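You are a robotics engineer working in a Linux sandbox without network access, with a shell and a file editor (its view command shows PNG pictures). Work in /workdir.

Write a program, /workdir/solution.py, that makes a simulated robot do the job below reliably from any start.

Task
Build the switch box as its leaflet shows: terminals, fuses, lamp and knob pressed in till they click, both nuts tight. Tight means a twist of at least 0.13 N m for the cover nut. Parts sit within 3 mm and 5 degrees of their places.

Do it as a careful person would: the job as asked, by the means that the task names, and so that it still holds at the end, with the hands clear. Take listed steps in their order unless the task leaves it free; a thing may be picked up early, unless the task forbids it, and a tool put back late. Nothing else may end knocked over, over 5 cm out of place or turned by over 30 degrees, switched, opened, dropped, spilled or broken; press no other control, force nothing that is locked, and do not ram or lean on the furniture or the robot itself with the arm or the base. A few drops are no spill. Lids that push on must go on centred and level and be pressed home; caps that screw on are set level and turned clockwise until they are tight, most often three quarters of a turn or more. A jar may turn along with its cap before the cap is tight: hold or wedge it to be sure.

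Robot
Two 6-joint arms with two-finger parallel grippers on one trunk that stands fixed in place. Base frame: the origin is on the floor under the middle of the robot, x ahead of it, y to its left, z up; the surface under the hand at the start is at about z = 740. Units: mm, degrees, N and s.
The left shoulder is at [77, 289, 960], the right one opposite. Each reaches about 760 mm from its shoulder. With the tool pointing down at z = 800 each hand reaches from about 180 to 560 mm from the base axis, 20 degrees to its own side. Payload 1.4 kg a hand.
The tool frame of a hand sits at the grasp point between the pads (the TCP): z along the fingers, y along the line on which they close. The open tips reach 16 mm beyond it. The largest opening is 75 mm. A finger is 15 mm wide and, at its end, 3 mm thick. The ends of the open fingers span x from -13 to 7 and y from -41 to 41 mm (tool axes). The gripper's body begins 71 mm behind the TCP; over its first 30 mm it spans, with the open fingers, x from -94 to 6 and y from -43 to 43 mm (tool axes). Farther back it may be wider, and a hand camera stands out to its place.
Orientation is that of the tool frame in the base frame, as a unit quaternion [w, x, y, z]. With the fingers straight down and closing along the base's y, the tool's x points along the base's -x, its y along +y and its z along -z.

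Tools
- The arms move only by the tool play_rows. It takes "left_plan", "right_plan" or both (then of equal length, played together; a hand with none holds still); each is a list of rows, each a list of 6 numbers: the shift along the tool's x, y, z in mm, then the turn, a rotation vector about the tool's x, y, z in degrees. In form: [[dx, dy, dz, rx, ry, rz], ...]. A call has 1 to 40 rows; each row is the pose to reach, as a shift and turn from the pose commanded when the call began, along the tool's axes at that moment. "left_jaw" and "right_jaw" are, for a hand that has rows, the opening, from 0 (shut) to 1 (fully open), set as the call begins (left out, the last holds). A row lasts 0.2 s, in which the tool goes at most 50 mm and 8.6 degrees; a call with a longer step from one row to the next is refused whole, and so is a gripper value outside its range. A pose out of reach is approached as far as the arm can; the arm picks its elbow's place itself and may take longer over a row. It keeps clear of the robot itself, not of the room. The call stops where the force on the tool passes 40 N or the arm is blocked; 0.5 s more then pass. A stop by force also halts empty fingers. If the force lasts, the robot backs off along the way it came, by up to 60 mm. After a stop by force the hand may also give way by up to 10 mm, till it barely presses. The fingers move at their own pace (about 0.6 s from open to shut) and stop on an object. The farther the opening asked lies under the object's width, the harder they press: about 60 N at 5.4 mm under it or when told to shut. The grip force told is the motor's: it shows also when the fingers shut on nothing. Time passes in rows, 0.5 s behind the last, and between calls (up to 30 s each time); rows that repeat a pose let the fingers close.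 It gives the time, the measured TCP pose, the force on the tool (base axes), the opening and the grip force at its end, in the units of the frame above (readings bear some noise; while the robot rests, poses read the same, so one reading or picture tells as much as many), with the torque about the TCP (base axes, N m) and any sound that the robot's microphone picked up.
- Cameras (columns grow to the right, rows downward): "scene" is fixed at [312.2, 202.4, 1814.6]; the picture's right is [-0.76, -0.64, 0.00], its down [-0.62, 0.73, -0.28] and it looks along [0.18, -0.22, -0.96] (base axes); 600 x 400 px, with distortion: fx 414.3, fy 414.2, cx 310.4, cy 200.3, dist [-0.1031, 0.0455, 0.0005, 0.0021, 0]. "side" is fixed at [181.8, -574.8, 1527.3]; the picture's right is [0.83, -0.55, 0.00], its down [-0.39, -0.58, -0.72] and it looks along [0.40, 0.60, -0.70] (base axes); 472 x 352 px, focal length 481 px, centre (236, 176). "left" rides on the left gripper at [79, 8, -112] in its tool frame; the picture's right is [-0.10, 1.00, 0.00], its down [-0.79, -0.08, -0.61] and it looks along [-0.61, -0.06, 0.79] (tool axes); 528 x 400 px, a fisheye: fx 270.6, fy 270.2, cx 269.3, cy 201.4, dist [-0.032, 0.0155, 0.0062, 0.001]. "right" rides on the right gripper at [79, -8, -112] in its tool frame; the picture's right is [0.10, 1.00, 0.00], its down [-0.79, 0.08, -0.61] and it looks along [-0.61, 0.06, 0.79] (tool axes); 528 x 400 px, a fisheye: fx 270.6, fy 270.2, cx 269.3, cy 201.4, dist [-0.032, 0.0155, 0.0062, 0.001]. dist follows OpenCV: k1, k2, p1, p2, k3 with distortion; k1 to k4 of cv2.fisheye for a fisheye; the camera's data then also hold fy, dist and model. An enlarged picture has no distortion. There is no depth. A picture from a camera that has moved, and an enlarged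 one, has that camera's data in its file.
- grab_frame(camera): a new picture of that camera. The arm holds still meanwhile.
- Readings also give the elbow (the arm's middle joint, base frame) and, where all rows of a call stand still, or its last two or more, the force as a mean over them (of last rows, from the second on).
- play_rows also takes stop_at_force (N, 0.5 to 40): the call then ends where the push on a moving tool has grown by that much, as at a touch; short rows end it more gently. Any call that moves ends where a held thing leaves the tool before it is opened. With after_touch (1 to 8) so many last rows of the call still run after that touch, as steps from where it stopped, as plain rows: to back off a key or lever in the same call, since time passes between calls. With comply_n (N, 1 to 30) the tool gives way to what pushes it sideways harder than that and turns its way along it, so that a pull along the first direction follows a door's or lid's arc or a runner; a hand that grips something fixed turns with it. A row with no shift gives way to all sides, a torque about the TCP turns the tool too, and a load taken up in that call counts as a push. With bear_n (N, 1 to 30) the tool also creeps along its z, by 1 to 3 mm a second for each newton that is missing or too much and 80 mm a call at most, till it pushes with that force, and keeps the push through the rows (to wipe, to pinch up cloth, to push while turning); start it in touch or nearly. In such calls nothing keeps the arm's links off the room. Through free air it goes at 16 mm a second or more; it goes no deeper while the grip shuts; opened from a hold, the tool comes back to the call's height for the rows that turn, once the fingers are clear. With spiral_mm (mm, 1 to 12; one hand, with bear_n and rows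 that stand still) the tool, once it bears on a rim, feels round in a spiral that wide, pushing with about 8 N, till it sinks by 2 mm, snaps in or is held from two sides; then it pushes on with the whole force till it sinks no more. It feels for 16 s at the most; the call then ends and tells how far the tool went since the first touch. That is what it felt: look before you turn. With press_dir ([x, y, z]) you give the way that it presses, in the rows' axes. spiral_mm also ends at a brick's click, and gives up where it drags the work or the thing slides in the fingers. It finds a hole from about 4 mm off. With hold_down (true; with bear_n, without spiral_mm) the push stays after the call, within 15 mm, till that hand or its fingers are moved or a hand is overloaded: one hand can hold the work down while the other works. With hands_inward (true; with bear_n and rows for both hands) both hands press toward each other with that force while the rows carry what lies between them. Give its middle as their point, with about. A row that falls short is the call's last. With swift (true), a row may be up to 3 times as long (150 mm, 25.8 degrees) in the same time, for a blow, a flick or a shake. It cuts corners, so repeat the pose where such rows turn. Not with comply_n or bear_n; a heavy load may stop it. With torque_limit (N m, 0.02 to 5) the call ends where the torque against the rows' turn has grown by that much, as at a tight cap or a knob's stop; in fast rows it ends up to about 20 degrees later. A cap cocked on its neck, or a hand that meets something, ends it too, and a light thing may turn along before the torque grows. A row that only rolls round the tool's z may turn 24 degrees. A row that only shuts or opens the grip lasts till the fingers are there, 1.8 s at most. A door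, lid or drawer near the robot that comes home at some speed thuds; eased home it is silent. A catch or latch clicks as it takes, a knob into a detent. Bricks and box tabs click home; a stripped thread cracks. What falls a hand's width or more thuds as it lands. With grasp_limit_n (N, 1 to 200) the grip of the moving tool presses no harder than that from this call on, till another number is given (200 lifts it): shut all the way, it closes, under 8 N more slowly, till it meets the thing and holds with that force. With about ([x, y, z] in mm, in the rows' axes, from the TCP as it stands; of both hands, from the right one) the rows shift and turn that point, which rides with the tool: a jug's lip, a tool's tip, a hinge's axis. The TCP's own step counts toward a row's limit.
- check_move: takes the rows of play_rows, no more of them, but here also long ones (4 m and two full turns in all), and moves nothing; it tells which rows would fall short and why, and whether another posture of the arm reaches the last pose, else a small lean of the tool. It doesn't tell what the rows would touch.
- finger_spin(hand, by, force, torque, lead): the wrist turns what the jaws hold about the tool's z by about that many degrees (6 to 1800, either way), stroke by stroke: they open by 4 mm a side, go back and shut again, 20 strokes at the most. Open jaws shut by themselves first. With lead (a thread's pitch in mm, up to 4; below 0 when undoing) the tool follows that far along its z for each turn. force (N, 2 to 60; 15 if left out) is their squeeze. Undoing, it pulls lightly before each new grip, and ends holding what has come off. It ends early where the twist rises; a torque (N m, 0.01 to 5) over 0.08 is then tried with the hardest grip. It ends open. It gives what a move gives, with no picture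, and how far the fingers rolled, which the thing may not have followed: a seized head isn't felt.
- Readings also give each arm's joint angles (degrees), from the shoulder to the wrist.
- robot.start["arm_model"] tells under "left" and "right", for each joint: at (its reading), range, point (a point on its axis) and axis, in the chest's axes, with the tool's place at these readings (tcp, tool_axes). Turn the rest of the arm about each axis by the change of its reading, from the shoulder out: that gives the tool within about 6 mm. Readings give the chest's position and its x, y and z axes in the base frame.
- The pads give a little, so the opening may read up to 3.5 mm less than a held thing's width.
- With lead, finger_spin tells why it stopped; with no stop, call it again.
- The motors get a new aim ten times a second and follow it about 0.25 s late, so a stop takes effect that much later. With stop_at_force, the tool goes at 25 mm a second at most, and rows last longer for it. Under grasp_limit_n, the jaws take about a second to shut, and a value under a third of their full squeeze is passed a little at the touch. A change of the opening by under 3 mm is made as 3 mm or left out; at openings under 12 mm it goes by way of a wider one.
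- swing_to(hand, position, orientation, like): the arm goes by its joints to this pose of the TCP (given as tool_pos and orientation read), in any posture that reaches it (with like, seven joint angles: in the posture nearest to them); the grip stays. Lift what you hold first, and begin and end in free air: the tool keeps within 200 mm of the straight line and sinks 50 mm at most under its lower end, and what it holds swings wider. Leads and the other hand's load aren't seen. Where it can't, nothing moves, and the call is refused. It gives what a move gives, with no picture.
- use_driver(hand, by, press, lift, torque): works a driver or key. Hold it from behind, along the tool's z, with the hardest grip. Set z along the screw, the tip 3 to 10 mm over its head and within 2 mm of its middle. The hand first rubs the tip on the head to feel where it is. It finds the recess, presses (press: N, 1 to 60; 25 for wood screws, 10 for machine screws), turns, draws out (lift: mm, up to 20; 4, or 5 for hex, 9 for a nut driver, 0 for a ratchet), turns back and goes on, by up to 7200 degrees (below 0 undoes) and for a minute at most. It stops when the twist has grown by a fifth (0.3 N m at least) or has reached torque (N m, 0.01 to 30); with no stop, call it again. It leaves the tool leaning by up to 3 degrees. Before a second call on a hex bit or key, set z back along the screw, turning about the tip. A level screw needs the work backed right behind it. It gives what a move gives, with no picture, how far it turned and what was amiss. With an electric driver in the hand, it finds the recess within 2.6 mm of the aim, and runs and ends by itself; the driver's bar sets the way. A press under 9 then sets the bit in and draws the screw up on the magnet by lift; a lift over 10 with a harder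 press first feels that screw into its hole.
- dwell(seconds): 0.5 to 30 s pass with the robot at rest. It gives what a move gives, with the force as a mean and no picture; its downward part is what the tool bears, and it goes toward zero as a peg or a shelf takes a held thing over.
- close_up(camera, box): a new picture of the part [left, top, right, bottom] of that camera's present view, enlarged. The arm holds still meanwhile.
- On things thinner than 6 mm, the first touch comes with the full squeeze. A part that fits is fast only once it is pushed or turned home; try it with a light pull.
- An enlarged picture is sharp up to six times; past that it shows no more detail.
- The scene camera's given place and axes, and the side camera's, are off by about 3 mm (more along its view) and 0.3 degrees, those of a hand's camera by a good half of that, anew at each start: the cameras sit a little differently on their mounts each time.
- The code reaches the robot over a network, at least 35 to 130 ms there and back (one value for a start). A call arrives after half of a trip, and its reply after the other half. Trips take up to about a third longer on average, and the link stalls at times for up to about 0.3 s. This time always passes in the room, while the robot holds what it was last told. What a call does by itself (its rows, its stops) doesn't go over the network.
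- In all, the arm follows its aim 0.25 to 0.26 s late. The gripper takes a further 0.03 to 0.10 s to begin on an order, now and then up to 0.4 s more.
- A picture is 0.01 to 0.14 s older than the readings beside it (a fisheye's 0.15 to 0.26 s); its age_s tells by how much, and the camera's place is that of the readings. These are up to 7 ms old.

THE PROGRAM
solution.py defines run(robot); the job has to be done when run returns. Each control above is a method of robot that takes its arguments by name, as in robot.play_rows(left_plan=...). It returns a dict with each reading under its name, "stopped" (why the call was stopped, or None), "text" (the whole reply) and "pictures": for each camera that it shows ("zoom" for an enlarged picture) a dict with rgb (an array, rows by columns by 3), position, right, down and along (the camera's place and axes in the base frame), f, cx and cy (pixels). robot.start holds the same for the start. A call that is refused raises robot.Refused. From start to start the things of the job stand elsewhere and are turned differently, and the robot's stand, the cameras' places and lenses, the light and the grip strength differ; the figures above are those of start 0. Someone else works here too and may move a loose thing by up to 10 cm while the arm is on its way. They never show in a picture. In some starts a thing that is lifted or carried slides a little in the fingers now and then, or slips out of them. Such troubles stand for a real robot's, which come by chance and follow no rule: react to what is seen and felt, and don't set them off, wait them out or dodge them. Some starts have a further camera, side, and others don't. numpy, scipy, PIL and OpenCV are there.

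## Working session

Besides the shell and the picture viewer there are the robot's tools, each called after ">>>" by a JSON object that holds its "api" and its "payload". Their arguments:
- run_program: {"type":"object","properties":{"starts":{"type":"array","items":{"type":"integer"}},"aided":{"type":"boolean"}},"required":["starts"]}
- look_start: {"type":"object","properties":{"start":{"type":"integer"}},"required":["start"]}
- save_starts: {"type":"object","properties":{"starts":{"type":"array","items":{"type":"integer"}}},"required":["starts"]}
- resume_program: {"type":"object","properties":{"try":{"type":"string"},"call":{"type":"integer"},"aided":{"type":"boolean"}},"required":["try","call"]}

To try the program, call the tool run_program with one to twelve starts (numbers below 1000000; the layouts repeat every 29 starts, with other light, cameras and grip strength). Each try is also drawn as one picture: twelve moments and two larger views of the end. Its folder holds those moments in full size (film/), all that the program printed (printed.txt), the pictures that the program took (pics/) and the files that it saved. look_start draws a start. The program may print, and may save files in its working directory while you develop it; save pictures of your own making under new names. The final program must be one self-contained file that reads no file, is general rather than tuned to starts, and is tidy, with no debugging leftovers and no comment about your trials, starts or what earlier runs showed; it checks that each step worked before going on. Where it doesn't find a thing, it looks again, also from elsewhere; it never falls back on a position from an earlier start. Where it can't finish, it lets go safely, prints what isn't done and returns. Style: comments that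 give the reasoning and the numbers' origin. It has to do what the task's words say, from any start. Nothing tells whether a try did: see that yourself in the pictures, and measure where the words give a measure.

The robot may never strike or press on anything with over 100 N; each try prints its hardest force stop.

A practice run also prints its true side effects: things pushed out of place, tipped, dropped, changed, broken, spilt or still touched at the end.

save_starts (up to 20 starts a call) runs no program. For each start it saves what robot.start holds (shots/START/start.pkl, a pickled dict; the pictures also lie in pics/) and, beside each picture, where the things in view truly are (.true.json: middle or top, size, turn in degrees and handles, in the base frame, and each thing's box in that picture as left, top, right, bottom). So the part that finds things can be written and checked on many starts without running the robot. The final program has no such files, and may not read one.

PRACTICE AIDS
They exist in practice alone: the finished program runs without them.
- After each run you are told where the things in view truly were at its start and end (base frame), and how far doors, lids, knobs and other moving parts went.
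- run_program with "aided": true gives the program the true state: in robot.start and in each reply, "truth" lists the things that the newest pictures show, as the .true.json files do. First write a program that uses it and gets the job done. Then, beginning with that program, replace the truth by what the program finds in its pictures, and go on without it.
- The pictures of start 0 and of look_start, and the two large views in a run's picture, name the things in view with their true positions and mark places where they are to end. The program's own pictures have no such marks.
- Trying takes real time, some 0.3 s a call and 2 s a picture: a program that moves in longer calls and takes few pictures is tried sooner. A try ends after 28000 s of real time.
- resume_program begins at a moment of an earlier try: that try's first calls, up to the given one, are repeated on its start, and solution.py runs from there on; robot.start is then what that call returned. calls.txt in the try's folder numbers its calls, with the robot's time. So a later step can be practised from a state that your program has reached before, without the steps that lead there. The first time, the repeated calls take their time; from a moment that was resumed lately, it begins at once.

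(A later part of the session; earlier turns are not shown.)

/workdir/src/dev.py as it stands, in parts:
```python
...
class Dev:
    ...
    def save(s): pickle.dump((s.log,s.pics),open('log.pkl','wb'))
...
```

>>> {"api": "run_program", "payload": {"starts": [201,202,203,204,205,206,207,208,209,210]}}

```text
start 201: the program ran to its end; ended at 1547 s after 753 calls; force stops 0; side effects: none; picture: runs/048_start201/film.png
truly, at the start (base frame, mm): cable grommet middle [335.0, 53.0, 746.0], turned 47.0 degrees; cable grommet middle [517.0, 290.0, 765.0], turned -14.0 degrees; cover panel middle [606.0, 295.0, 776.0], turned -90.0 degrees; grey terminal middle [645.0, -81.0, 759.0], turned 138.0 degrees; blue terminal middle [324.0, -150.0, 747.0], turned -128.0 degrees; green terminal middle [471.0, -142.0, 759.0], turned -159.0 degrees; fuse carrier middle [544.0, -76.0, 761.0], turned 89.0 degrees; cover nut middle [457.0, 353.0, 759.0], turned 106.0 degrees; fuse carrier middle [602.0, -169.0, 761.0], turned 34.0 degrees; cover nut middle [365.0, -80.0, 759.0], turned -105.0 degrees; pilot lamp middle [556.0, -225.0, 768.0], turned 90.0 degrees; fluted knob middle [415.0, -166.0, 760.0], turned 5.0 degrees; switch box middle [521.0, 70.0, 781.0], turned -90.0 degrees; assembly board middle [521.0, 70.0, 752.0], turned -90.0 degrees
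truly, at the end (base frame, mm): cable grommet middle [494.0, -18.0, 781.0], turned -89.0 degrees; cable grommet middle [489.0, 162.0, 781.0], turned -89.0 degrees; cover panel middle [522.0, 72.0, 806.0], turned -89.0 degrees; grey terminal middle [537.0, 123.0, 771.0], turned 91.0 degrees; blue terminal middle [537.0, 106.0, 771.0], turned 91.0 degrees; green terminal middle [537.0, 89.0, 771.0], turned 91.0 degrees; fuse carrier middle [537.0, 57.0, 774.0], turned -89.0 degrees; cover nut middle [520.0, 148.0, 803.0], turned 168.0 degrees; fuse carrier middle [538.0, 27.0, 774.0], turned -89.0 degrees; cover nut middle [523.0, -4.0, 803.0], turned 158.0 degrees; pilot lamp middle [486.0, 31.0, 796.0], turned 76.0 degrees; fluted knob middle [485.0, 112.0, 804.0], turned -54.0 degrees; ear defenders middle [100.0, -800.0, 1001.0], turned 170.0 degrees; safety goggles middle [-100.0, -700.0, 997.0], turned -170.0 degrees; top tool cabinet drawer middle [-100.0, -667.0, 872.0], slid to 0.0 (shut 0.0, open 375.0); folded work shirt middle [490.0, 596.0, 769.0], turned -89.0 degrees
truly, parts that move: top tool cabinet drawer slides from 0 (shut) to 375 (open) mm: 0 at the start, 0 to 0 on the way, 0 at the end
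grey terminal: the grey terminal had to be shoved into the open
fuse carrier: the fingers meet something at the fuse carrier
The switch box is built.

start 202: the program ran to its end; ended at 1348 s after 687 calls; force stops 0; side effects: none; picture: runs/048_start202/film.png
truly, at the start (base frame, mm): cable grommet middle [419.0, 164.0, 765.0], turned -141.0 degrees; cable grommet middle [429.0, 263.0, 765.0], turned -95.0 degrees; cover panel middle [606.0, 245.0, 776.0], turned -90.0 degrees; grey terminal middle [628.0, -145.0, 759.0], turned -120.0 degrees; blue terminal middle [528.0, -188.0, 759.0], turned 99.0 degrees; green terminal middle [388.0, -172.0, 759.0], turned -146.0 degrees; fuse carrier middle [328.0, -174.0, 749.0], turned -153.0 degrees; cover nut middle [488.0, 341.0, 759.0], turned 174.0 degrees; fuse carrier middle [585.0, -204.0, 761.0], turned -151.0 degrees; cover nut middle [391.0, -121.0, 759.0], turned 47.0 degrees; pilot lamp middle [556.0, -275.0, 768.0], turned 90.0 degrees; fluted knob middle [442.0, -168.0, 760.0], turned 157.0 degrees; folded work shirt middle [489.0, 546.0, 769.0], turned -89.0 degrees; folded work shirt middle [506.0, 551.0, 749.0], turned -91.0 degrees; switch box middle [521.0, 20.0, 781.0], turned -90.0 degrees; assembly board middle [521.0, 20.0, 752.0], turned -90.0 degrees
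truly, at the end (base frame, mm): cable grommet middle [488.0, 112.0, 781.0], turned -89.0 degrees; cable grommet middle [489.0, -68.0, 781.0], turned -90.0 degrees; cover panel middle [519.0, 22.0, 806.0], turned -90.0 degrees; grey terminal middle [535.0, 72.0, 771.0], turned 90.0 degrees; blue terminal middle [535.0, 55.0, 771.0], turned 90.0 degrees; green terminal middle [535.0, 38.0, 771.0], turned 91.0 degrees; fuse carrier middle [535.0, -24.0, 774.0], turned -90.0 degrees; cover nut middle [518.0, 98.0, 803.0], turned -131.0 degrees; fuse carrier middle [535.0, 6.0, 774.0], turned -90.0 degrees; cover nut middle [520.0, -54.0, 803.0], turned -44.0 degrees; pilot lamp middle [483.0, -18.0, 796.0], turned 113.0 degrees; fluted knob middle [483.0, 61.0, 804.0], turned 68.0 degrees; ear defenders middle [100.0, -850.0, 1001.0], turned 170.0 degrees; safety goggles middle [-100.0, -750.0, 997.0], turned -170.0 degrees; folded work shirt middle [489.0, 546.0, 769.0], turned -89.0 degrees; top tool cabinet drawer middle [-100.0, -717.0, 872.0], slid to 0.0 (shut 0.0, open 375.0)
truly, parts that move: top tool cabinet drawer slides from 0 (shut) to 375 (open) mm: 0 at the start, 0 to 0 on the way, 0 at the end
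green terminal: the fingers do not get the green terminal
The switch box is built.

start 203: the program ran to its end; ended at 1433 s after 710 calls; force stops 0; side effects: none; picture: runs/048_start203/film.png
truly, at the start (base frame, mm): cable grommet middle [409.0, 169.0, 765.0], turned -68.0 degrees; cable grommet middle [422.0, -48.0, 765.0], turned 11.0 degrees; cover panel middle [606.0, 295.0, 776.0], turned -90.0 degrees; grey terminal middle [641.0, -250.0, 759.0], turned -116.0 degrees; blue terminal middle [438.0, -164.0, 759.0], turned 101.0 degrees; green terminal middle [379.0, -141.0, 759.0], turned 58.0 degrees; fuse carrier middle [516.0, -104.0, 761.0], turned 165.0 degrees; cover nut middle [464.0, 378.0, 759.0], turned -103.0 degrees; fuse carrier middle [520.0, -161.0, 761.0], turned -3.0 degrees; cover nut middle [327.0, -132.0, 747.0], turned 103.0 degrees; pilot lamp middle [556.0, -225.0, 768.0], turned 90.0 degrees; fluted knob middle [614.0, -142.0, 760.0], turned 142.0 degrees; switch box middle [521.0, 70.0, 781.0], turned -90.0 degrees; assembly board middle [521.0, 70.0, 752.0], turned -90.0 degrees
truly, at the end (base frame, mm): cable grommet middle [492.0, 162.0, 781.0], turned -91.0 degrees; cable grommet middle [489.0, -18.0, 781.0], turned -91.0 degrees; cover panel middle [520.0, 70.0, 806.0], turned -91.0 degrees; grey terminal middle [538.0, 121.0, 771.0], turned 89.0 degrees; blue terminal middle [538.0, 104.0, 771.0], turned 89.0 degrees; green terminal middle [537.0, 87.0, 771.0], turned 89.0 degrees; fuse carrier middle [536.0, 55.0, 774.0], turned -91.0 degrees; cover nut middle [522.0, 147.0, 803.0], turned -49.0 degrees; fuse carrier middle [535.0, 25.0, 774.0], turned -91.0 degrees; cover nut middle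 [519.0, -5.0, 803.0], turned 38.0 degrees; pilot lamp middle [483.0, 31.0, 796.0], turned 112.0 degrees; fluted knob middle [486.0, 112.0, 804.0], turned 141.0 degrees; ear defenders middle [100.0, -800.0, 1001.0], turned 170.0 degrees; safety goggles middle [-100.0, -700.0, 997.0], turned -170.0 degrees; top tool cabinet drawer middle [-100.0, -667.0, 872.0], slid to 0.0 (shut 0.0, open 375.0); folded work shirt middle [489.0, 596.0, 769.0], turned -89.0 degrees
truly, parts that move: top tool cabinet drawer slides from 0 (shut) to 375 (open) mm: 0 at the start, 0 to 0 on the way, 0 at the end
blue terminal: the fingers do not get the blue terminal
The switch box is built.

start 204: the program ran to its end; ended at 1300 s after 613 calls; force stops 0; side effects: none; picture: runs/048_start204/film.png
truly, at the start (base frame, mm): cable grommet middle [494.0, 218.0, 765.0], turned -111.0 degrees; cable grommet middle [487.0, -108.0, 765.0], turned 166.0 degrees; cover panel middle [606.0, 245.0, 776.0], turned -90.0 degrees; grey terminal middle [640.0, -177.0, 759.0], turned 62.0 degrees; blue terminal middle [546.0, -185.0, 759.0], turned 94.0 degrees; green terminal middle [422.0, -142.0, 759.0], turned -159.0 degrees; fuse carrier middle [585.0, -126.0, 761.0], turned 180.0 degrees; cover nut middle [463.0, 361.0, 750.0], turned 178.0 degrees; fuse carrier middle [556.0, -215.0, 768.0], turned -90.0 degrees; cover nut middle [332.0, -143.0, 747.0], turned 8.0 degrees; pilot lamp middle [556.0, -275.0, 768.0], turned 90.0 degrees; fluted knob middle [434.0, -205.0, 760.0], turned -173.0 degrees; switch box middle [521.0, 20.0, 781.0], turned -90.0 degrees; assembly board middle [521.0, 20.0, 752.0], turned -90.0 degrees
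truly, at the end (base frame, mm): cable grommet middle [492.0, 112.0, 781.0], turned -90.0 degrees; cable grommet middle [494.0, -68.0, 781.0], turned 90.0 degrees; cover panel middle [523.0, 22.0, 806.0], turned -90.0 degrees; grey terminal middle [539.0, 72.0, 771.0], turned 90.0 degrees; blue terminal middle [539.0, 55.0, 771.0], turned -90.0 degrees; green terminal middle [539.0, 38.0, 771.0], turned 91.0 degrees; fuse carrier middle [539.0, 6.0, 774.0], turned -90.0 degrees; cover nut middle [522.0, 98.0, 803.0], turned 37.0 degrees; fuse carrier middle [539.0, -24.0, 774.0], turned -90.0 degrees; cover nut middle [524.0, -54.0, 803.0], turned -77.0 degrees; pilot lamp middle [487.0, -18.0, 796.0], turned -22.0 degrees; fluted knob middle [487.0, 61.0, 804.0], turned 96.0 degrees; ear defenders middle [100.0, -850.0, 1001.0], turned 170.0 degrees; safety goggles middle [-100.0, -750.0, 997.0], turned -170.0 degrees; folded work shirt middle [490.0, 546.0, 769.0], turned -89.0 degrees; top tool cabinet drawer middle [-100.0, -717.0, 872.0], slid to 0.0 (shut 0.0, open 375.0)
truly, parts that move: top tool cabinet drawer slides from 0 (shut) to 375 (open) mm: 0 at the start, 0 to 0 on the way, 0 at the end
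The switch box is built.

start 205: the program ran to its end; ended at 1485 s after 758 calls; force stops 0; side effects: none; picture: runs/048_start205/film.png
truly, at the start (base frame, mm): cable grommet middle [394.0, -19.0, 765.0], turned 154.0 degrees; cable grommet middle [345.0, -109.0, 758.0], turned -95.0 degrees; cover panel middle [606.0, 145.0, 776.0], turned -90.0 degrees; grey terminal middle [421.0, -334.0, 759.0], turned 127.0 degrees; blue terminal middle [480.0, -244.0, 759.0], turned -5.0 degrees; green terminal middle [396.0, -263.0, 759.0], turned -87.0 degrees; fuse carrier middle [538.0, -283.0, 761.0], turned 79.0 degrees; cover nut middle [431.0, 230.0, 759.0], turned 105.0 degrees; fuse carrier middle [604.0, -318.0, 761.0], turned -141.0 degrees; cover nut middle [491.0, -315.0, 759.0], turned 90.0 degrees; pilot lamp middle [556.0, -375.0, 768.0], turned 90.0 degrees; fluted knob middle [362.0, -302.0, 760.0], turned 64.0 degrees; switch box middle [521.0, -80.0, 781.0], turned -90.0 degrees; assembly board middle [521.0, -80.0, 752.0], turned -90.0 degrees
truly, at the end (base frame, mm): cable grommet middle [495.0, 12.0, 781.0], turned 89.0 degrees; cable grommet middle [491.0, -168.0, 781.0], turned 89.0 degrees; cover panel middle [523.0, -78.0, 806.0], turned -92.0 degrees; grey terminal middle [540.0, -29.0, 771.0], turned -91.0 degrees; blue terminal middle [540.0, -46.0, 771.0], turned -91.0 degrees; green terminal middle [539.0, -63.0, 771.0], turned -91.0 degrees; fuse carrier middle [538.0, -95.0, 774.0], turned -91.0 degrees; cover nut middle [525.0, -2.0, 803.0], turned 149.0 degrees; fuse carrier middle [538.0, -125.0, 774.0], turned -91.0 degrees; cover nut middle [522.0, -154.0, 803.0], turned -12.0 degrees;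 pilot lamp middle [486.0, -117.0, 796.0], turned -38.0 degrees; fluted knob middle [488.0, -38.0, 804.0], turned -131.0 degrees; folded work shirt middle [490.0, 446.0, 769.0], turned -89.0 degrees; folded work shirt middle [507.0, 451.0, 749.0], turned -91.0 degrees
The switch box is built.

start 206: the program ran to its end; ended at 1153 s after 566 calls; force stops 0; side effects: none; picture: runs/048_start206/film.png
truly, at the start (base frame, mm): cable grommet middle [471.0, 172.0, 765.0], turned -2.0 degrees; cable grommet middle [565.0, -158.0, 765.0], turned -100.0 degrees; cover panel middle [606.0, 195.0, 776.0], turned -90.0 degrees; grey terminal middle [487.0, -350.0, 759.0], turned -125.0 degrees; blue terminal middle [354.0, -269.0, 756.0], turned -180.0 degrees; green terminal middle [366.0, -182.0, 759.0], turned 146.0 degrees; fuse carrier middle [610.0, -203.0, 761.0], turned 141.0 degrees; cover nut middle [432.0, 271.0, 759.0], turned 7.0 degrees; fuse carrier middle [556.0, -265.0, 768.0], turned -90.0 degrees; cover nut middle [468.0, -200.0, 759.0], turned 168.0 degrees; pilot lamp middle [556.0, -325.0, 768.0], turned 90.0 degrees; fluted knob middle [437.0, -247.0, 760.0], turned 0.0 degrees; switch box middle [521.0, -30.0, 781.0], turned -90.0 degrees; assembly board middle [521.0, -30.0, 752.0], turned -90.0 degrees
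truly, at the end (base frame, mm): cable grommet middle [487.0, -121.0, 781.0], turned -92.0 degrees; cover panel middle [519.0, -32.0, 806.0], turned -92.0 degrees; grey terminal middle [537.0, 18.0, 771.0], turned -92.0 degrees; blue terminal middle [536.0, 1.0, 771.0], turned 88.0 degrees; green terminal middle [536.0, -16.0, 771.0], turned -91.0 degrees; fuse carrier middle [535.0, -48.0, 774.0], turned -92.0 degrees; cover nut middle [522.0, 45.0, 803.0], turned 59.0 degrees; fuse carrier middle [534.0, -78.0, 774.0], turned -92.0 degrees; cover nut middle [518.0, -107.0, 803.0], turned 75.0 degrees; pilot lamp middle [482.0, -71.0, 796.0], turned 111.0 degrees; fluted knob middle [485.0, 10.0, 804.0], turned -77.0 degrees; folded work shirt middle [489.0, 496.0, 769.0], turned -89.0 degrees; ear defenders middle [100.0, -900.0, 1001.0], turned 170.0 degrees; folded work shirt middle [506.0, 501.0, 749.0], turned -91.0 degrees; safety goggles middle [-100.0, -800.0, 997.0], turned -170.0 degrees
The switch box is built.

start 207: the program ran to its end; ended at 1393 s after 694 calls; force stops 0; side effects: none; picture: runs/048_start207/film.png
truly, at the start (base frame, mm): cable grommet middle [433.0, 115.0, 765.0], turned 141.0 degrees; cable grommet middle [484.0, 311.0, 765.0], turned -60.0 degrees; cover panel middle [606.0, 295.0, 776.0], turned -90.0 degrees; grey terminal middle [624.0, -101.0, 759.0], turned -156.0 degrees; blue terminal middle [332.0, -158.0, 747.0], turned 170.0 degrees; green terminal middle [433.0, -144.0, 759.0], turned 75.0 degrees; fuse carrier middle [556.0, -105.0, 768.0], turned -90.0 degrees; cover nut middle [389.0, 342.0, 759.0], turned -80.0 degrees; fuse carrier middle [491.0, -138.0, 761.0], turned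 89.0 degrees; cover nut middle [345.0, -87.0, 751.0], turned 86.0 degrees; pilot lamp middle [556.0, -225.0, 768.0], turned 90.0 degrees; fluted knob middle [381.0, -160.0, 760.0], turned -9.0 degrees; switch box middle [521.0, 70.0, 781.0], turned -90.0 degrees; assembly board middle [521.0, 70.0, 752.0], turned -90.0 degrees
truly, at the end (base frame, mm): cable grommet middle [491.0, 159.0, 781.0], turned 92.0 degrees; cable grommet middle [495.0, -20.0, 781.0], turned -88.0 degrees; cover panel middle [523.0, 69.0, 806.0], turned -89.0 degrees; grey terminal middle [538.0, 120.0, 771.0], turned 91.0 degrees; blue terminal middle [538.0, 104.0, 771.0], turned 92.0 degrees; green terminal middle [539.0, 87.0, 771.0], turned 91.0 degrees; fuse carrier middle [539.0, 55.0, 774.0], turned -89.0 degrees; cover nut middle [521.0, 146.0, 803.0], turned -34.0 degrees; fuse carrier middle [540.0, 25.0, 774.0], turned -89.0 degrees; cover nut middle [525.0, -6.0, 803.0], turned 105.0 degrees; pilot lamp middle [488.0, 29.0, 796.0], turned 70.0 degrees; fluted knob middle [486.0, 109.0, 804.0], turned -53.0 degrees; ear defenders middle [100.0, -800.0, 1001.0], turned 170.0 degrees; safety goggles middle [-100.0, -700.0, 997.0], turned -170.0 degrees; top tool cabinet drawer middle [-100.0, -667.0, 872.0], slid to 0.0 (shut 0.0, open 375.0); folded work shirt middle [490.0, 596.0, 769.0], turned -89.0 degrees
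truly, parts that move: top tool cabinet drawer slides from 0 (shut) to 375 (open) mm: 0 at the start, 0 to 0 on the way, 0 at the end
The switch box is built.

start 208: the program ran to its end; ended at 1267 s after 616 calls; force stops 1, the hardest at 40 N; side effects: none; picture: runs/048_start208/film.png
truly, at the start (base frame, mm): cable grommet middle [409.0, -7.0, 765.0], turned -76.0 degrees; cable grommet middle [440.0, 126.0, 765.0], turned 72.0 degrees; cover panel middle [606.0, 195.0, 776.0], turned -90.0 degrees; grey terminal middle [647.0, -292.0, 759.0], turned 33.0 degrees; blue terminal middle [421.0, -270.0, 766.0], turned -90.0 degrees; green terminal middle [448.0, -197.0, 759.0], turned 89.0 degrees; fuse carrier middle [559.0, -173.0, 761.0], turned -89.0 degrees; cover nut middle [407.0, 285.0, 759.0], turned -71.0 degrees; fuse carrier middle [556.0, -265.0, 768.0], turned -90.0 degrees; cover nut middle [343.0, -273.0, 747.0], turned -23.0 degrees; pilot lamp middle [556.0, -325.0, 768.0], turned 90.0 degrees; fluted knob middle [479.0, -266.0, 760.0], turned 68.0 degrees; folded work shirt middle [490.0, 496.0, 769.0], turned -89.0 degrees; folded work shirt middle [507.0, 501.0, 749.0], turned -91.0 degrees; switch box middle [521.0, -30.0, 781.0], turned -90.0 degrees; assembly board middle [521.0, -30.0, 752.0], turned -90.0 degrees
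truly, at the end (base frame, mm): cable grommet middle [489.0, -120.0, 781.0], turned -91.0 degrees; cable grommet middle [493.0, 59.0, 781.0], turned 89.0 degrees; cover panel middle [522.0, -32.0, 806.0], turned -91.0 degrees; grey terminal middle [539.0, 18.0, 771.0], turned -91.0 degrees; blue terminal middle [538.0, 1.0, 771.0], turned -91.0 degrees; green terminal middle [538.0, -16.0, 771.0], turned 89.0 degrees; fuse carrier middle [537.0, -48.0, 774.0], turned -91.0 degrees; cover nut middle [523.0, 45.0, 803.0], turned -7.0 degrees; fuse carrier middle [536.0, -78.0, 774.0], turned -91.0 degrees; cover nut middle [520.0, -107.0, 803.0], turned -32.0 degrees; pilot lamp middle [485.0, -71.0, 796.0], turned -84.0 degrees; fluted knob middle [486.0, 9.0, 804.0], turned -111.0 degrees; folded work shirt middle [490.0, 496.0, 769.0], turned -89.0 degrees; ear defenders middle [100.0, -900.0, 1001.0], turned 170.0 degrees; folded work shirt middle [507.0, 501.0, 749.0], turned -91.0 degrees; safety goggles middle [-100.0, -800.0, 997.0], turned -170.0 degrees
green terminal: the green terminal is not where it was
The switch box is built.

start 209: the program ran to its end; ended at 1456 s after 697 calls; force stops 0; side effects: none; picture: runs/048_start209/film.png
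truly, at the start (base frame, mm): cable grommet middle [346.0, 192.0, 758.0], turned 78.0 degrees; cable grommet middle [405.0, 42.0, 765.0], turned -13.0 degrees; cover panel middle [606.0, 345.0, 776.0], turned -90.0 degrees; grey terminal middle [652.0, -164.0, 759.0], turned 35.0 degrees; blue terminal middle [421.0, -120.0, 766.0], turned -90.0 degrees; green terminal middle [397.0, -58.0, 759.0], turned 12.0 degrees; fuse carrier middle [556.0, -55.0, 768.0], turned -90.0 degrees; cover nut middle [491.0, 405.0, 759.0], turned 90.0 degrees; fuse carrier middle [341.0, -119.0, 755.0], turned -168.0 degrees; cover nut middle [499.0, -122.0, 759.0], turned 52.0 degrees; pilot lamp middle [556.0, -175.0, 768.0], turned 90.0 degrees; fluted knob middle [618.0, -87.0, 760.0], turned 63.0 degrees; switch box middle [521.0, 120.0, 781.0], turned -90.0 degrees; assembly board middle [521.0, 120.0, 752.0], turned -90.0 degrees
truly, at the end (base frame, mm): cable grommet middle [491.0, 209.0, 781.0], turned -88.0 degrees; cable grommet middle [497.0, 30.0, 781.0], turned 92.0 degrees; cover panel middle [525.0, 121.0, 806.0], turned -88.0 degrees; grey terminal middle [539.0, 171.0, 771.0], turned -88.0 degrees; blue terminal middle [539.0, 154.0, 771.0], turned -88.0 degrees; green terminal middle [540.0, 137.0, 771.0], turned 93.0 degrees; fuse carrier middle [541.0, 105.0, 774.0], turned -88.0 degrees; cover nut middle [522.0, 197.0, 803.0], turned 158.0 degrees; fuse carrier middle [542.0, 75.0, 774.0], turned -88.0 degrees; cover nut middle [527.0, 45.0, 803.0], turned 77.0 degrees; pilot lamp middle [490.0, 80.0, 796.0], turned -174.0 degrees; fluted knob middle [487.0, 159.0, 804.0], turned 64.0 degrees; ear defenders middle [100.0, -750.0, 1001.0], turned 170.0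 degrees; safety goggles middle [-100.0, -650.0, 997.0], turned -170.0 degrees; top tool cabinet drawer middle [-100.0, -617.0, 872.0], slid to 0.0 (shut 0.0, open 375.0); second tool cabinet drawer middle [-100.0, -617.0, 779.0], slid to 0.0 (shut 0.0, open 375.0)
truly, parts that move: top tool cabinet drawer slides from 0 (shut) to 375 (open) mm: 0 at the start, 0 to 0 on the way, 0 at the end; second tool cabinet drawer slides from 0 (shut) to 375 (open) mm: 0 at the start, 0 to 0 on the way, 0 at the end
The switch box is built.

start 210: the program ran to its end; ended at 1382 s after 652 calls; force stops 0; side effects: none; picture: runs/048_start210/film.png
truly, at the start (base frame, mm): cable grommet middle [420.0, -89.0, 765.0], turned 88.0 degrees; cable grommet middle [610.0, -25.0, 765.0], turned -106.0 degrees; cover panel middle [606.0, 195.0, 776.0], turned -90.0 degrees; grey terminal middle [632.0, -354.0, 759.0], turned 170.0 degrees; blue terminal middle [333.0, -273.0, 747.0], turned -78.0 degrees; green terminal middle [441.0, -193.0, 759.0], turned -173.0 degrees; fuse carrier middle [396.0, -194.0, 761.0], turned 39.0 degrees; cover nut middle [449.0, 274.0, 759.0], turned -145.0 degrees; fuse carrier middle [603.0, -259.0, 761.0], turned 111.0 degrees; cover nut middle [345.0, -189.0, 747.0], turned 87.0 degrees; pilot lamp middle [556.0, -325.0, 768.0], turned 90.0 degrees; fluted knob middle [488.0, -200.0, 760.0], turned 90.0 degrees; folded work shirt middle [490.0, 496.0, 769.0], turned -89.0 degrees; folded work shirt middle [507.0, 501.0, 749.0], turned -91.0 degrees; switch box middle [521.0, -30.0, 781.0], turned -90.0 degrees; assembly board middle [521.0, -30.0, 752.0], turned -90.0 degrees
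truly, at the end (base frame, mm): cable grommet middle [492.0, 60.0, 781.0], turned 89.0 degrees; cable grommet middle [489.0, -121.0, 781.0], turned -91.0 degrees; cover panel middle [520.0, -32.0, 806.0], turned -91.0 degrees; grey terminal middle [537.0, 19.0, 771.0], turned -91.0 degrees; blue terminal middle [537.0, 2.0, 771.0], turned 89.0 degrees; green terminal middle [537.0, -15.0, 771.0], turned -91.0 degrees; fuse carrier middle [536.0, -47.0, 774.0], turned -91.0 degrees; cover nut middle [522.0, 45.0, 803.0], turned -95.0 degrees; fuse carrier middle [535.0, -77.0, 774.0], turned -91.0 degrees; cover nut middle [519.0, -107.0, 803.0], turned 85.0 degrees; pilot lamp middle [483.0, -71.0, 796.0], turned -84.0 degrees; fluted knob middle [485.0, 10.0, 804.0], turned -76.0 degrees; ear defenders middle [100.0, -900.0, 1001.0], turned 170.0 degrees; folded work shirt middle [490.0, 496.0, 769.0], turned -89.0 degrees; safety goggles middle [-100.0, -800.0, 997.0], turned -170.0 degrees; folded work shirt middle [507.0, 501.0, 749.0], turned -91.0 degrees
cable grommet: the cable grommet is not where it was
The switch box is built.
```

View /workdir/runs/048_start206/film.png

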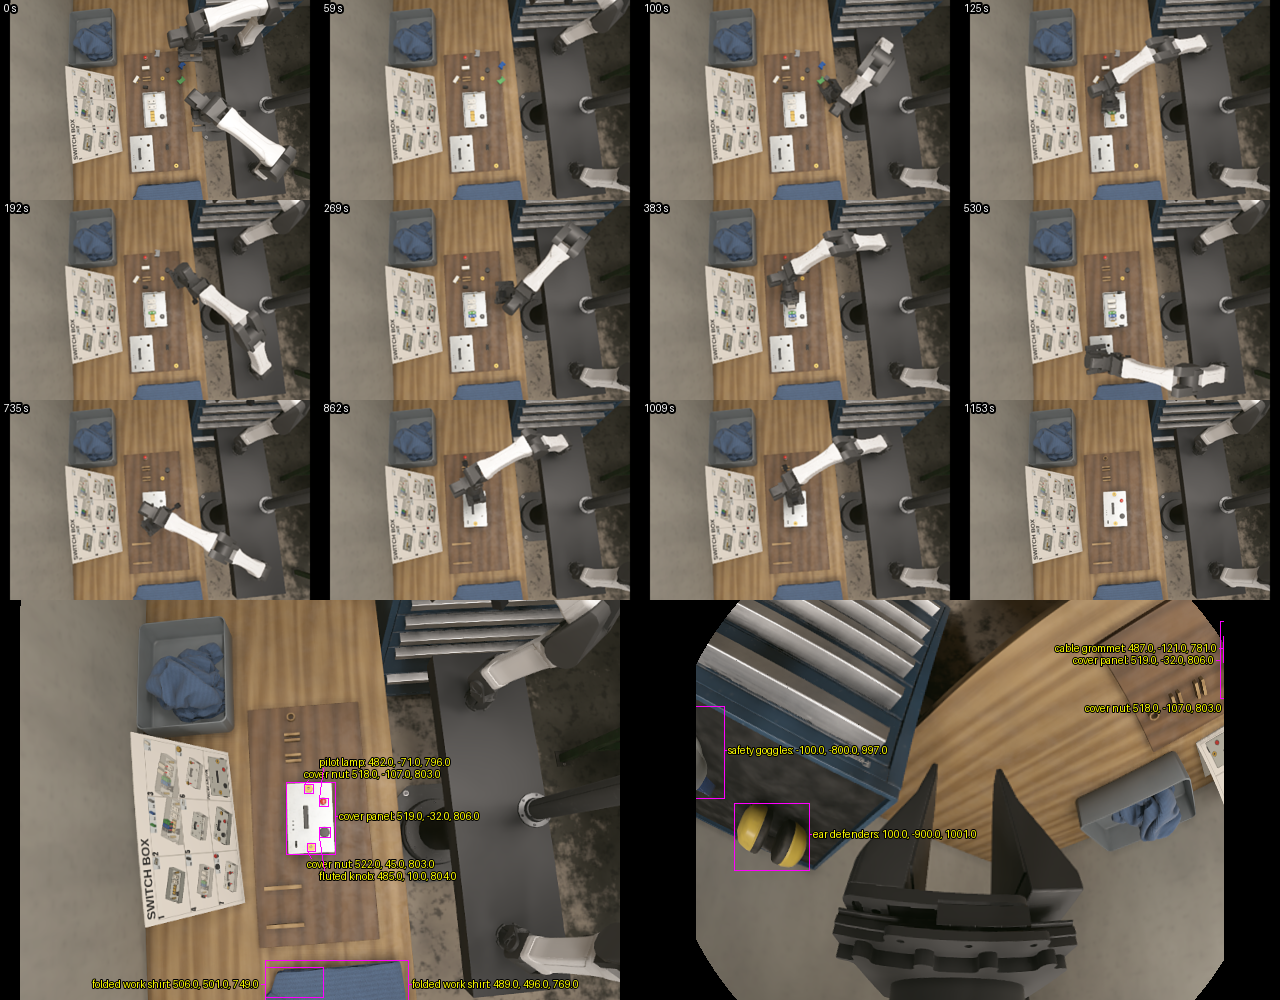

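```bash
cd /workdir; ls runs/048_start206 runs/048_start206/film; ls runs/048_start206/pics | tail -30
```

```text
runs/048_start206:
calls.txt
film
film.png
pics
printed.txt
solution.py

runs/048_start206/film:
00_0s.png
01_59s.png
02_100s.png
03_125s.png
04_192s.png
05_269s.png
06_383s.png
07_530s.png
08_735s.png
09_862s.png
10_1009s.png
11_1153s.png
562_zoom.json
562_zoom.png
564_zoom.json
564_zoom.png
574_zoom.json
574_zoom.png
575_zoom.json
575_zoom.png
577_zoom.json
577_zoom.png
578_zoom.json
578_zoom.png
589_zoom.json
589_zoom.png
590_zoom.json
590_zoom.png
592_zoom.json
592_zoom.png
600_zoom.json
600_zoom.png
601_zoom.json
601_zoom.png
603_zoom.json
603_zoom.png
604_zoom.json
604_zoom.png
616_zoom.json
616_zoom.png
617_zoom.json
617_zoom.png
```

```bash
cd /workdir; ls runs/048_start206/pics/*.png | wc -l; grep -n "close_up" runs/048_start206/calls.txt | awk 'NR>75 && NR<135' | cut -c1-120 | head -70; cat tmp/mont.py
```

```text
140
263:263 504.5 s close_up
264:264 504.7 s close_up
272:272 516.5 s close_up
273:273 516.8 s close_up
277:277 530.0 s close_up
285:285 544.9 s close_up
286:286 545.8 s close_up
288:288 548.3 s close_up
289:289 548.5 s close_up
297:297 560.3 s close_up
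298:298 560.6 s close_up
300:300 567.7 s close_up
308:308 583.2 s close_up
309:309 583.7 s close_up
311:311 586.2 s close_up
312:312 586.3 s close_up
321:321 600.8 s close_up
322:322 601.0 s close_up
324:324 606.3 s close_up
339:339 652.7 s close_up
350:350 692.1 s close_up
363:363 733.7 s close_up
369:369 749.7 s close_up
375:375 765.0 s close_up
382:382 778.9 s close_up
383:383 779.1 s close_up
386:386 785.5 s close_up
397:397 804.0 s close_up
398:398 804.2 s close_up
403:403 820.7 s close_up
410:410 835.6 s close_up
411:411 836.2 s close_up
413:413 839.0 s close_up
414:414 839.1 s close_up
422:422 854.2 s close_up
423:423 854.4 s close_up
425:425 862.0 s close_up
449:449 918.7 s close_up
470:470 969.0 s close_up
487:487 1009.2 s close_up
496:496 1025.5 s close_up
497:497 1025.7 s close_up
499:499 1033.2 s close_up
511:511 1055.5 s close_up
512:512 1055.7 s close_up
514:514 1062.3 s close_up
523:523 1079.2 s close_up
524:524 1079.7 s close_up
526:526 1082.4 s close_up
527:527 1082.6 s close_up
538:538 1104.4 s close_up
539:539 1104.7 s close_up
541:541 1111.6 s close_up
548:548 1124.5 s close_up
549:549 1125.1 s close_up
551:551 1127.6 s close_up
552:552 1127.8 s close_up
564:564 1146.6 s close_up
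565:565 1146.8 s close_up
import sys
from PIL import Image
out,cols=sys.argv[1],int(sys.argv[2]); fs=sys.argv[3:]
ims=[Image.open(f).convert('RGB') for f in fs]
w=max(i.size[0] for i in ims);h=max(i.size[1] for i in ims)
W=Image.new('RGB',(w*cols,h*((len(ims)+cols-1)//cols)))
for i,m in enumerate(ims): W.paste(m,((i%cols)*w,(i//cols)*h))
W.save(out)
```

```bash
cd /workdir/runs/048_start206/pics; ls *.png | tr '\n' ' ' | cut -c700-1700; python3 - <<'E'
from PIL import Image
import glob
fs=sorted(glob.glob('*_zoom.png'))
fs=[f for f in fs if 255<=int(f[:3])<=430]
W=Image.new('RGB',(7*220,((len(fs)+6)//7)*200))
from PIL import ImageDraw
for i,f in enumerate(fs):
    im=Image.open(f).convert('RGB');im.thumbnail((220,200));ImageDraw.Draw(im).text((2,2),f[:3],fill='yellow');W.paste(im,((i%7)*220,(i//7)*200))
W.save('/workdir/tmp/m.png')
E
```

```text
om.png 179_zoom.png 181_zoom.png 190_zoom.png 198_zoom.png 207_zoom.png 208_zoom.png 210_zoom.png 211_zoom.png 226_zoom.png 227_zoom.png 229_zoom.png 239_zoom.png 240_zoom.png 242_zoom.png 243_zoom.png 255_zoom.png 256_zoom.png 260_zoom.png 270_zoom.png 271_zoom.png 273_zoom.png 274_zoom.png 283_zoom.png 284_zoom.png 288_zoom.png 297_zoom.png 298_zoom.png 300_zoom.png 301_zoom.png 309_zoom.png 310_zoom.png 315_zoom.png 323_zoom.png 324_zoom.png 326_zoom.png 327_zoom.png 336_zoom.png 337_zoom.png 339_zoom.png 347_zoom.png 348_zoom.png 350_zoom.png 351_zoom.png 361_zoom.png 362_zoom.png 364_zoom.png 380_zoom.png 392_zoom.png 406_zoom.png 413_zoom.png 419_zoom.png 427_zoom.png 428_zoom.png 431_zoom.png 442_zoom.png 443_zoom.png 449_zoom.png 456_zoom.png 457_zoom.png 459_zoom.png 460_zoom.png 468_zoom.png 469_zoom.png 472_zoom.png 497_zoom.png 519_zoom.png 537_zoom.png 546_zoom.png 547_zoom.png 549_zoom.png 561_zoom.png 562_zoom.png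 564_zoom.png 574_zoom.png 575_zoom.png 577_zoom.png 578_zo
```

View /workdir/tmp/m.png

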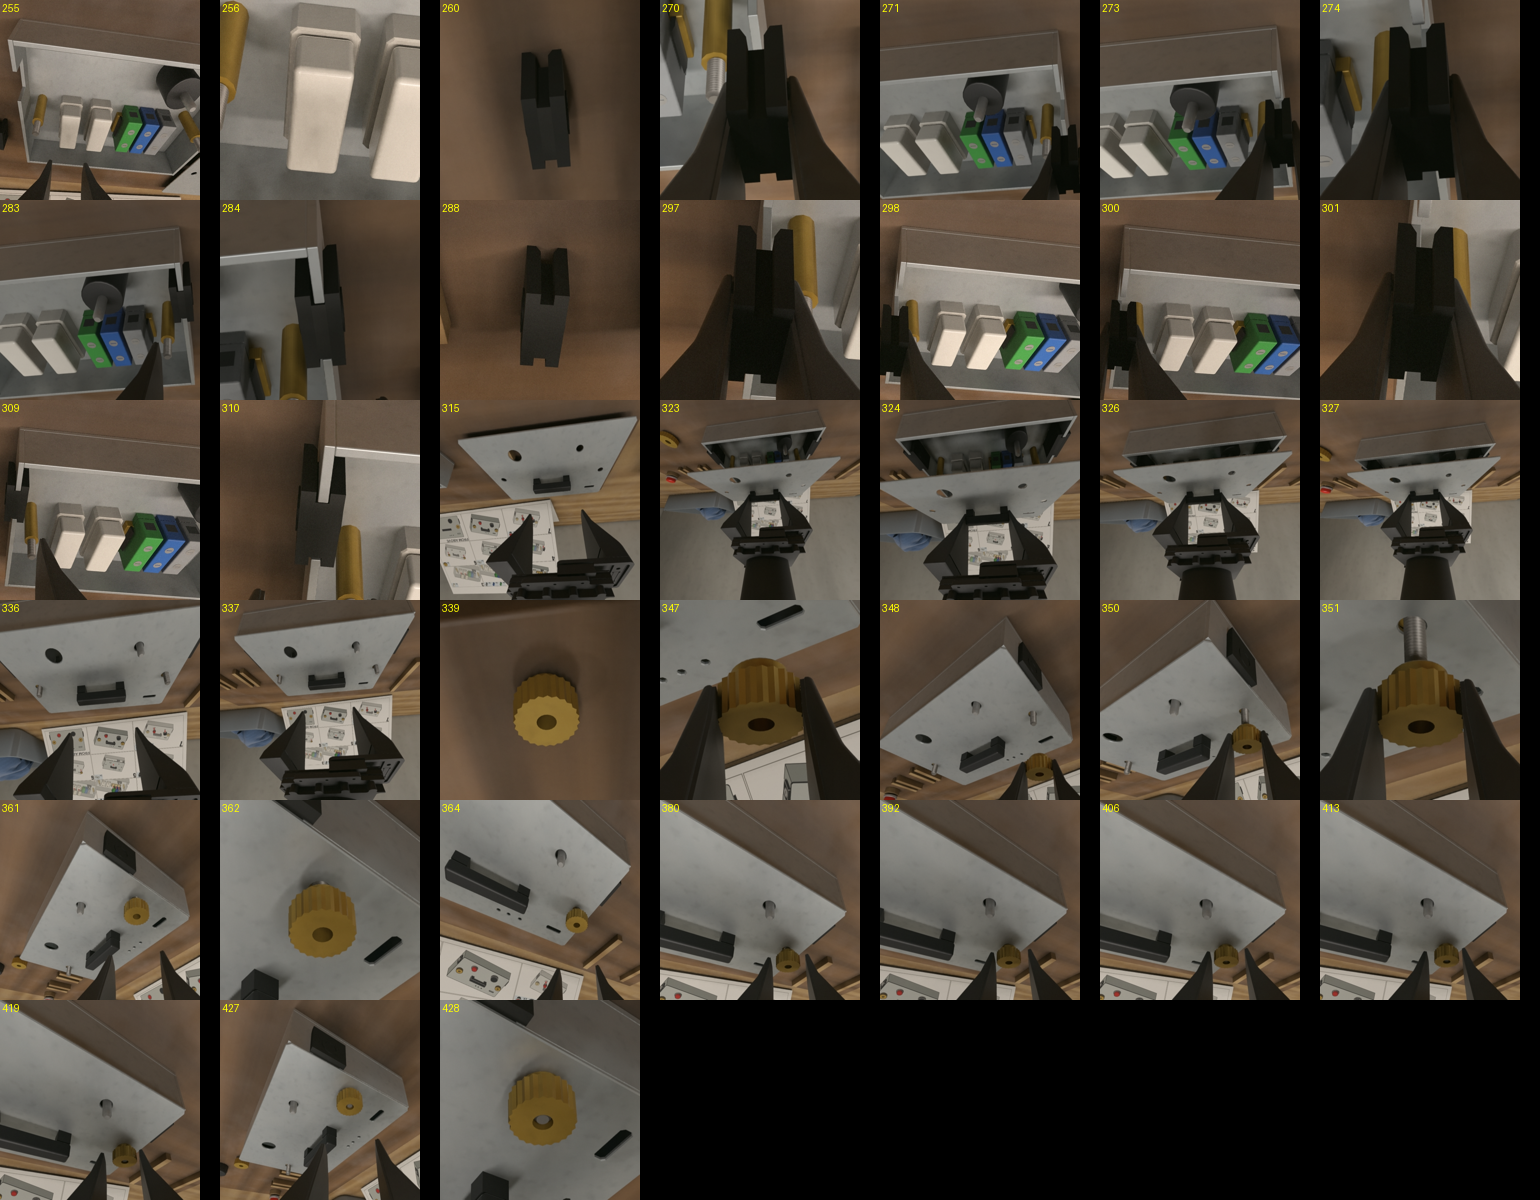

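```bash
cd /workdir; for r in runs/046*; do echo $r; grep -h "tighten" $r/trace.txt | cut -c1-230; done
```

```text
runs/046_start144
[493 1452s] tighten free [-0.01 -0.01  0.  ] [-1.3  0.6 12.6] 60.20 [  0.41  -1.12   2.49  -0.57  -1.19 156.2 ] [] 
[500 1489s] tighten stop stopped in row 24 (left hand): the torque grew by the amount asked; the commanded pose is now the measured one [ 0.03 -0.19 -0.09] [-1.5  0.   1.8] 59.80 [ 1.25 -0.58  1.35 -0.28 -0.29 91.89] [] 
[513 1512s] tighten stop stopped in row 3 (left hand): the torque grew by the amount asked; the commanded pose is now the measured one [ 0.05  0.04 -0.33] [-6.   2.1 -1. ] 60.00 [-0.07 -0.04  0.24  0.02  0.15  3.35] [] 
[594 1877s] tighten stop stopped in row 20 (right hand): the torque grew by the amount asked; the commanded pose is now the measured one [ 0.01 -0.1  -0.15] [-1.1 -0.2  3.4] 60.30 [ 0.05  0.22  1.03  0.02 -0.31 75.02] [] 
[610 1900s] tighten stop stopped in row 3 (right hand): the torque grew by the amount asked; the commanded pose is now the measured one [-0.06  0.35 -0.27] [-4.9 -1.4 -2.9] 60.20 [ 0.59 -0.09  1.14 -0.62 -0.41  6.81] [] 
runs/046_start149
[473 1327s] tighten stop stopped in row 31 (left hand): the torque grew by the amount asked; the commanded pose is now the measured one [ 0.06 -0.29 -0.2 ] [-0.9 -0.2  2.9] 60.00 [ -0.24  -2.5    0.74   0.21  -0.54 118.75] [] 
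[487 1353s] tighten stop stopped in row 3 (left hand): the torque grew by the amount asked; the commanded pose is now the measured one [ 0.05  0.06 -0.32] [0.5 0.4 1.9] 60.00 [ 0.02 -0.31  0.39  0.06  0.05  4.29] [] 
[604 1832s] tighten free [ 0.11 -0.17  0.08] [-4.3 -3.9 12.7] 60.00 [  3.77  -1.85   4.42   0.73  -1.15 107.7 ] [] 
[610 1861s] tighten free [-0.13  0.01  0.06] [-2.1 -2.8 12.1] 60.60 [  2.4   -0.27   4.34   0.71  -0.68 107.47] [] 
[616 1887s] tighten stop stopped in row 17 (right hand): the torque grew by the amount asked; the commanded pose is now the measured one [-0.03 -0.14 -0.19] [-0.5  0.5  2.4] 60.50 [ 2.12  0.    1.8   0.27 -0.54 64.42] [] 
[631 1913s] tighten stop stopped in row 3 (right hand): the torque grew by the amount asked; the commanded pose is now the measured one [ 0.14  0.07 -0.28] [-6.8 -2.7 -2.4] 60.40 [ 0.09  0.69  0.92 -0.67 -0.01  4.68] [] 
runs/046_start152
[469 1421s] tighten stop stopped in row 28 (left hand): the torque grew by the amount asked; the commanded pose is now the measured one [ 0.1  -0.09 -0.16] [ 3.  -0.5  2.6] 53.20 [  0.57  -0.34   1.9    0.3   -0.18 107.93] [] 
[482 1444s] tighten stop stopped in row 3 (left hand): the torque grew by the amount asked; the commanded pose is now the measured one [-0.03  0.   -0.23] [-5.8  5.3 -1.5] 52.40 [ 0.88  1.15  1.02 -0.16  0.12  4.92] [] 
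[601 1809s] tighten stop stopped in row 3 (right hand): the torque grew by the amount asked; the commanded pose is now the measured one [-0.06 -0.07 -0.3 ] [-2.9 -0.9  1.9] 53.10 [-0.18 -0.26  0.94  0.    0.01  5.02] [] 
[621 1856s] tighten stop stopped in row 3 (right hand): the torque grew by the amount asked; the commanded pose is now the measured one [-0.02  0.   -0.24] [-4.3 -0.9 -0.4] 53.30 [ 0.22 -0.05  1.32 -0.04  0.    3.76] [] 
runs/046_start162
[493 1425s] tighten free [-0.04 -0.09  0.07] [-5.   2.1 12.6] 56.50 [  0.66  -2.88   3.65  -0.09  -1.71 156.11] [] 
[500 1460s] tighten stop stopped in row 23 (left hand): the torque grew by the amount asked; the commanded pose is now the measured one [ 0.13 -0.11 -0.14] [ 0.4 -0.2  2.9] 57.10 [ 0.77  0.31  1.64 -0.43  0.06 90.38] [] 
[515 1485s] tighten stop stopped in row 3 (left hand): the torque grew by the amount asked; the commanded pose is now the measured one [ 0.13  0.09 -0.34] [-4.5  3.5 -0.8] 56.60 [ 0.66 -0.66  1.17 -0.03  0.27  6.33] [] 
[636 1972s] tighten stop stopped in row 17 (right hand): the torque grew by the amount asked; the commanded pose is now the measured one [ 0.01 -0.17 -0.17] [-1.9 -0.2  2. ] 57.00 [-0.02  1.32  1.59 -0.46 -0.35 66.26] [] 
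[650 1998s] tighten stop stopped in row 3 (right hand): the torque grew by the amount asked; the commanded pose is now the measured one [ 0.13 -0.03 -0.2 ] [-7.1 -2.4 -1.7] 57.30 [-0.11  0.41  1.53 -0.41  0.01  5.03] [] 
runs/046_start169
[474 1364s] tighten stop stopped in row 19 (left hand): the torque grew by the amount asked; the commanded pose is now the measured one [ 0.02 -0.14 -0.03] [-2.4  0.3  3.2] 53.70 [ 1.    1.    1.14  0.02 -0.18 72.25] [] 
[488 1388s] tighten stop stopped in row 3 (left hand): the torque grew by the amount asked; the commanded pose is now the measured one [ 0.09 -0.09 -0.26] [-4.6  4.7 -1.8] 53.70 [0.93 1.49 0.62 0.02 0.2  3.95] [] 
[640 1883s] tighten free [0.04 0.03 0.06] [-4.  -1.9 11.2] 54.10 [  1.45  -0.     3.97   0.95  -0.82 156.14] [] 
[647 1915s] tighten stop stopped in row 24 (right hand): the torque grew by the amount asked; the commanded pose is now the measured one [-0.17 -0.18 -0.13] [0.  1.5 2.7] 54.00 [ 2.14 -0.25  2.03  0.8  -1.   92.88] [] 
[661 1942s] tighten stop stopped in row 4 (right hand): the torque grew by the amount asked; the commanded pose is now the measured one [-0.09  0.38 -0.3 ] [-2.8 -1.   0.5] 53.90 [ 0.81 -0.49  1.15 -0.28  0.02  7.73] [] 
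runs/046_start172
[536 1494s] tighten stop stopped in row 27 (left hand): the torque grew by the amount asked; the commanded pose is now the measured one [ 0.19 -0.1  -0.14] [0.1 0.6 3. ] 60.00 [ -0.19   1.45   2.78   0.38   0.58 103.48] [] 
[557 1540s] tighten stop stopped in row 3 (left hand): the torque grew by the amount asked; the commanded pose is now the measured one [-0.05 -0.02 -0.27] [-0.4  1.9  2.9] 59.80 [ 0.29 -0.39  0.14 -0.07 -0.17  3.92] [] 
[650 1934s] tighten free [ 0.1  -0.18  0.05] [-3.7 -3.3 12.6] 60.40 [  1.19   2.37   3.6    0.7   -0.21 107.95] [] 
[656 1973s] tighten free [ 0.15 -0.11  0.04] [-2.2 -2.9 13.1] 60.00 [  0.75   3.01   4.31   0.96  -0.1  108.3 ] [] 
[662 2018s] tighten stop stopped in row 28 (right hand): the torque grew by the amount asked; the commanded pose is now the measured one [ 0.19 -0.13 -0.11] [2.5 3.2 2.9] 60.00 [  0.05   1.11   2.24   0.2    0.05 108.15] [] 
[679 2051s] tighten stop stopped in row 3 (right hand): the torque grew by the amount asked; the commanded pose is now the measured one [ 0.09  0.03 -0.34] [-6.5 -1.4 -0.7] 60.40 [-0.78  2.12  1.36 -0.16  0.08  5.97] [] 
```

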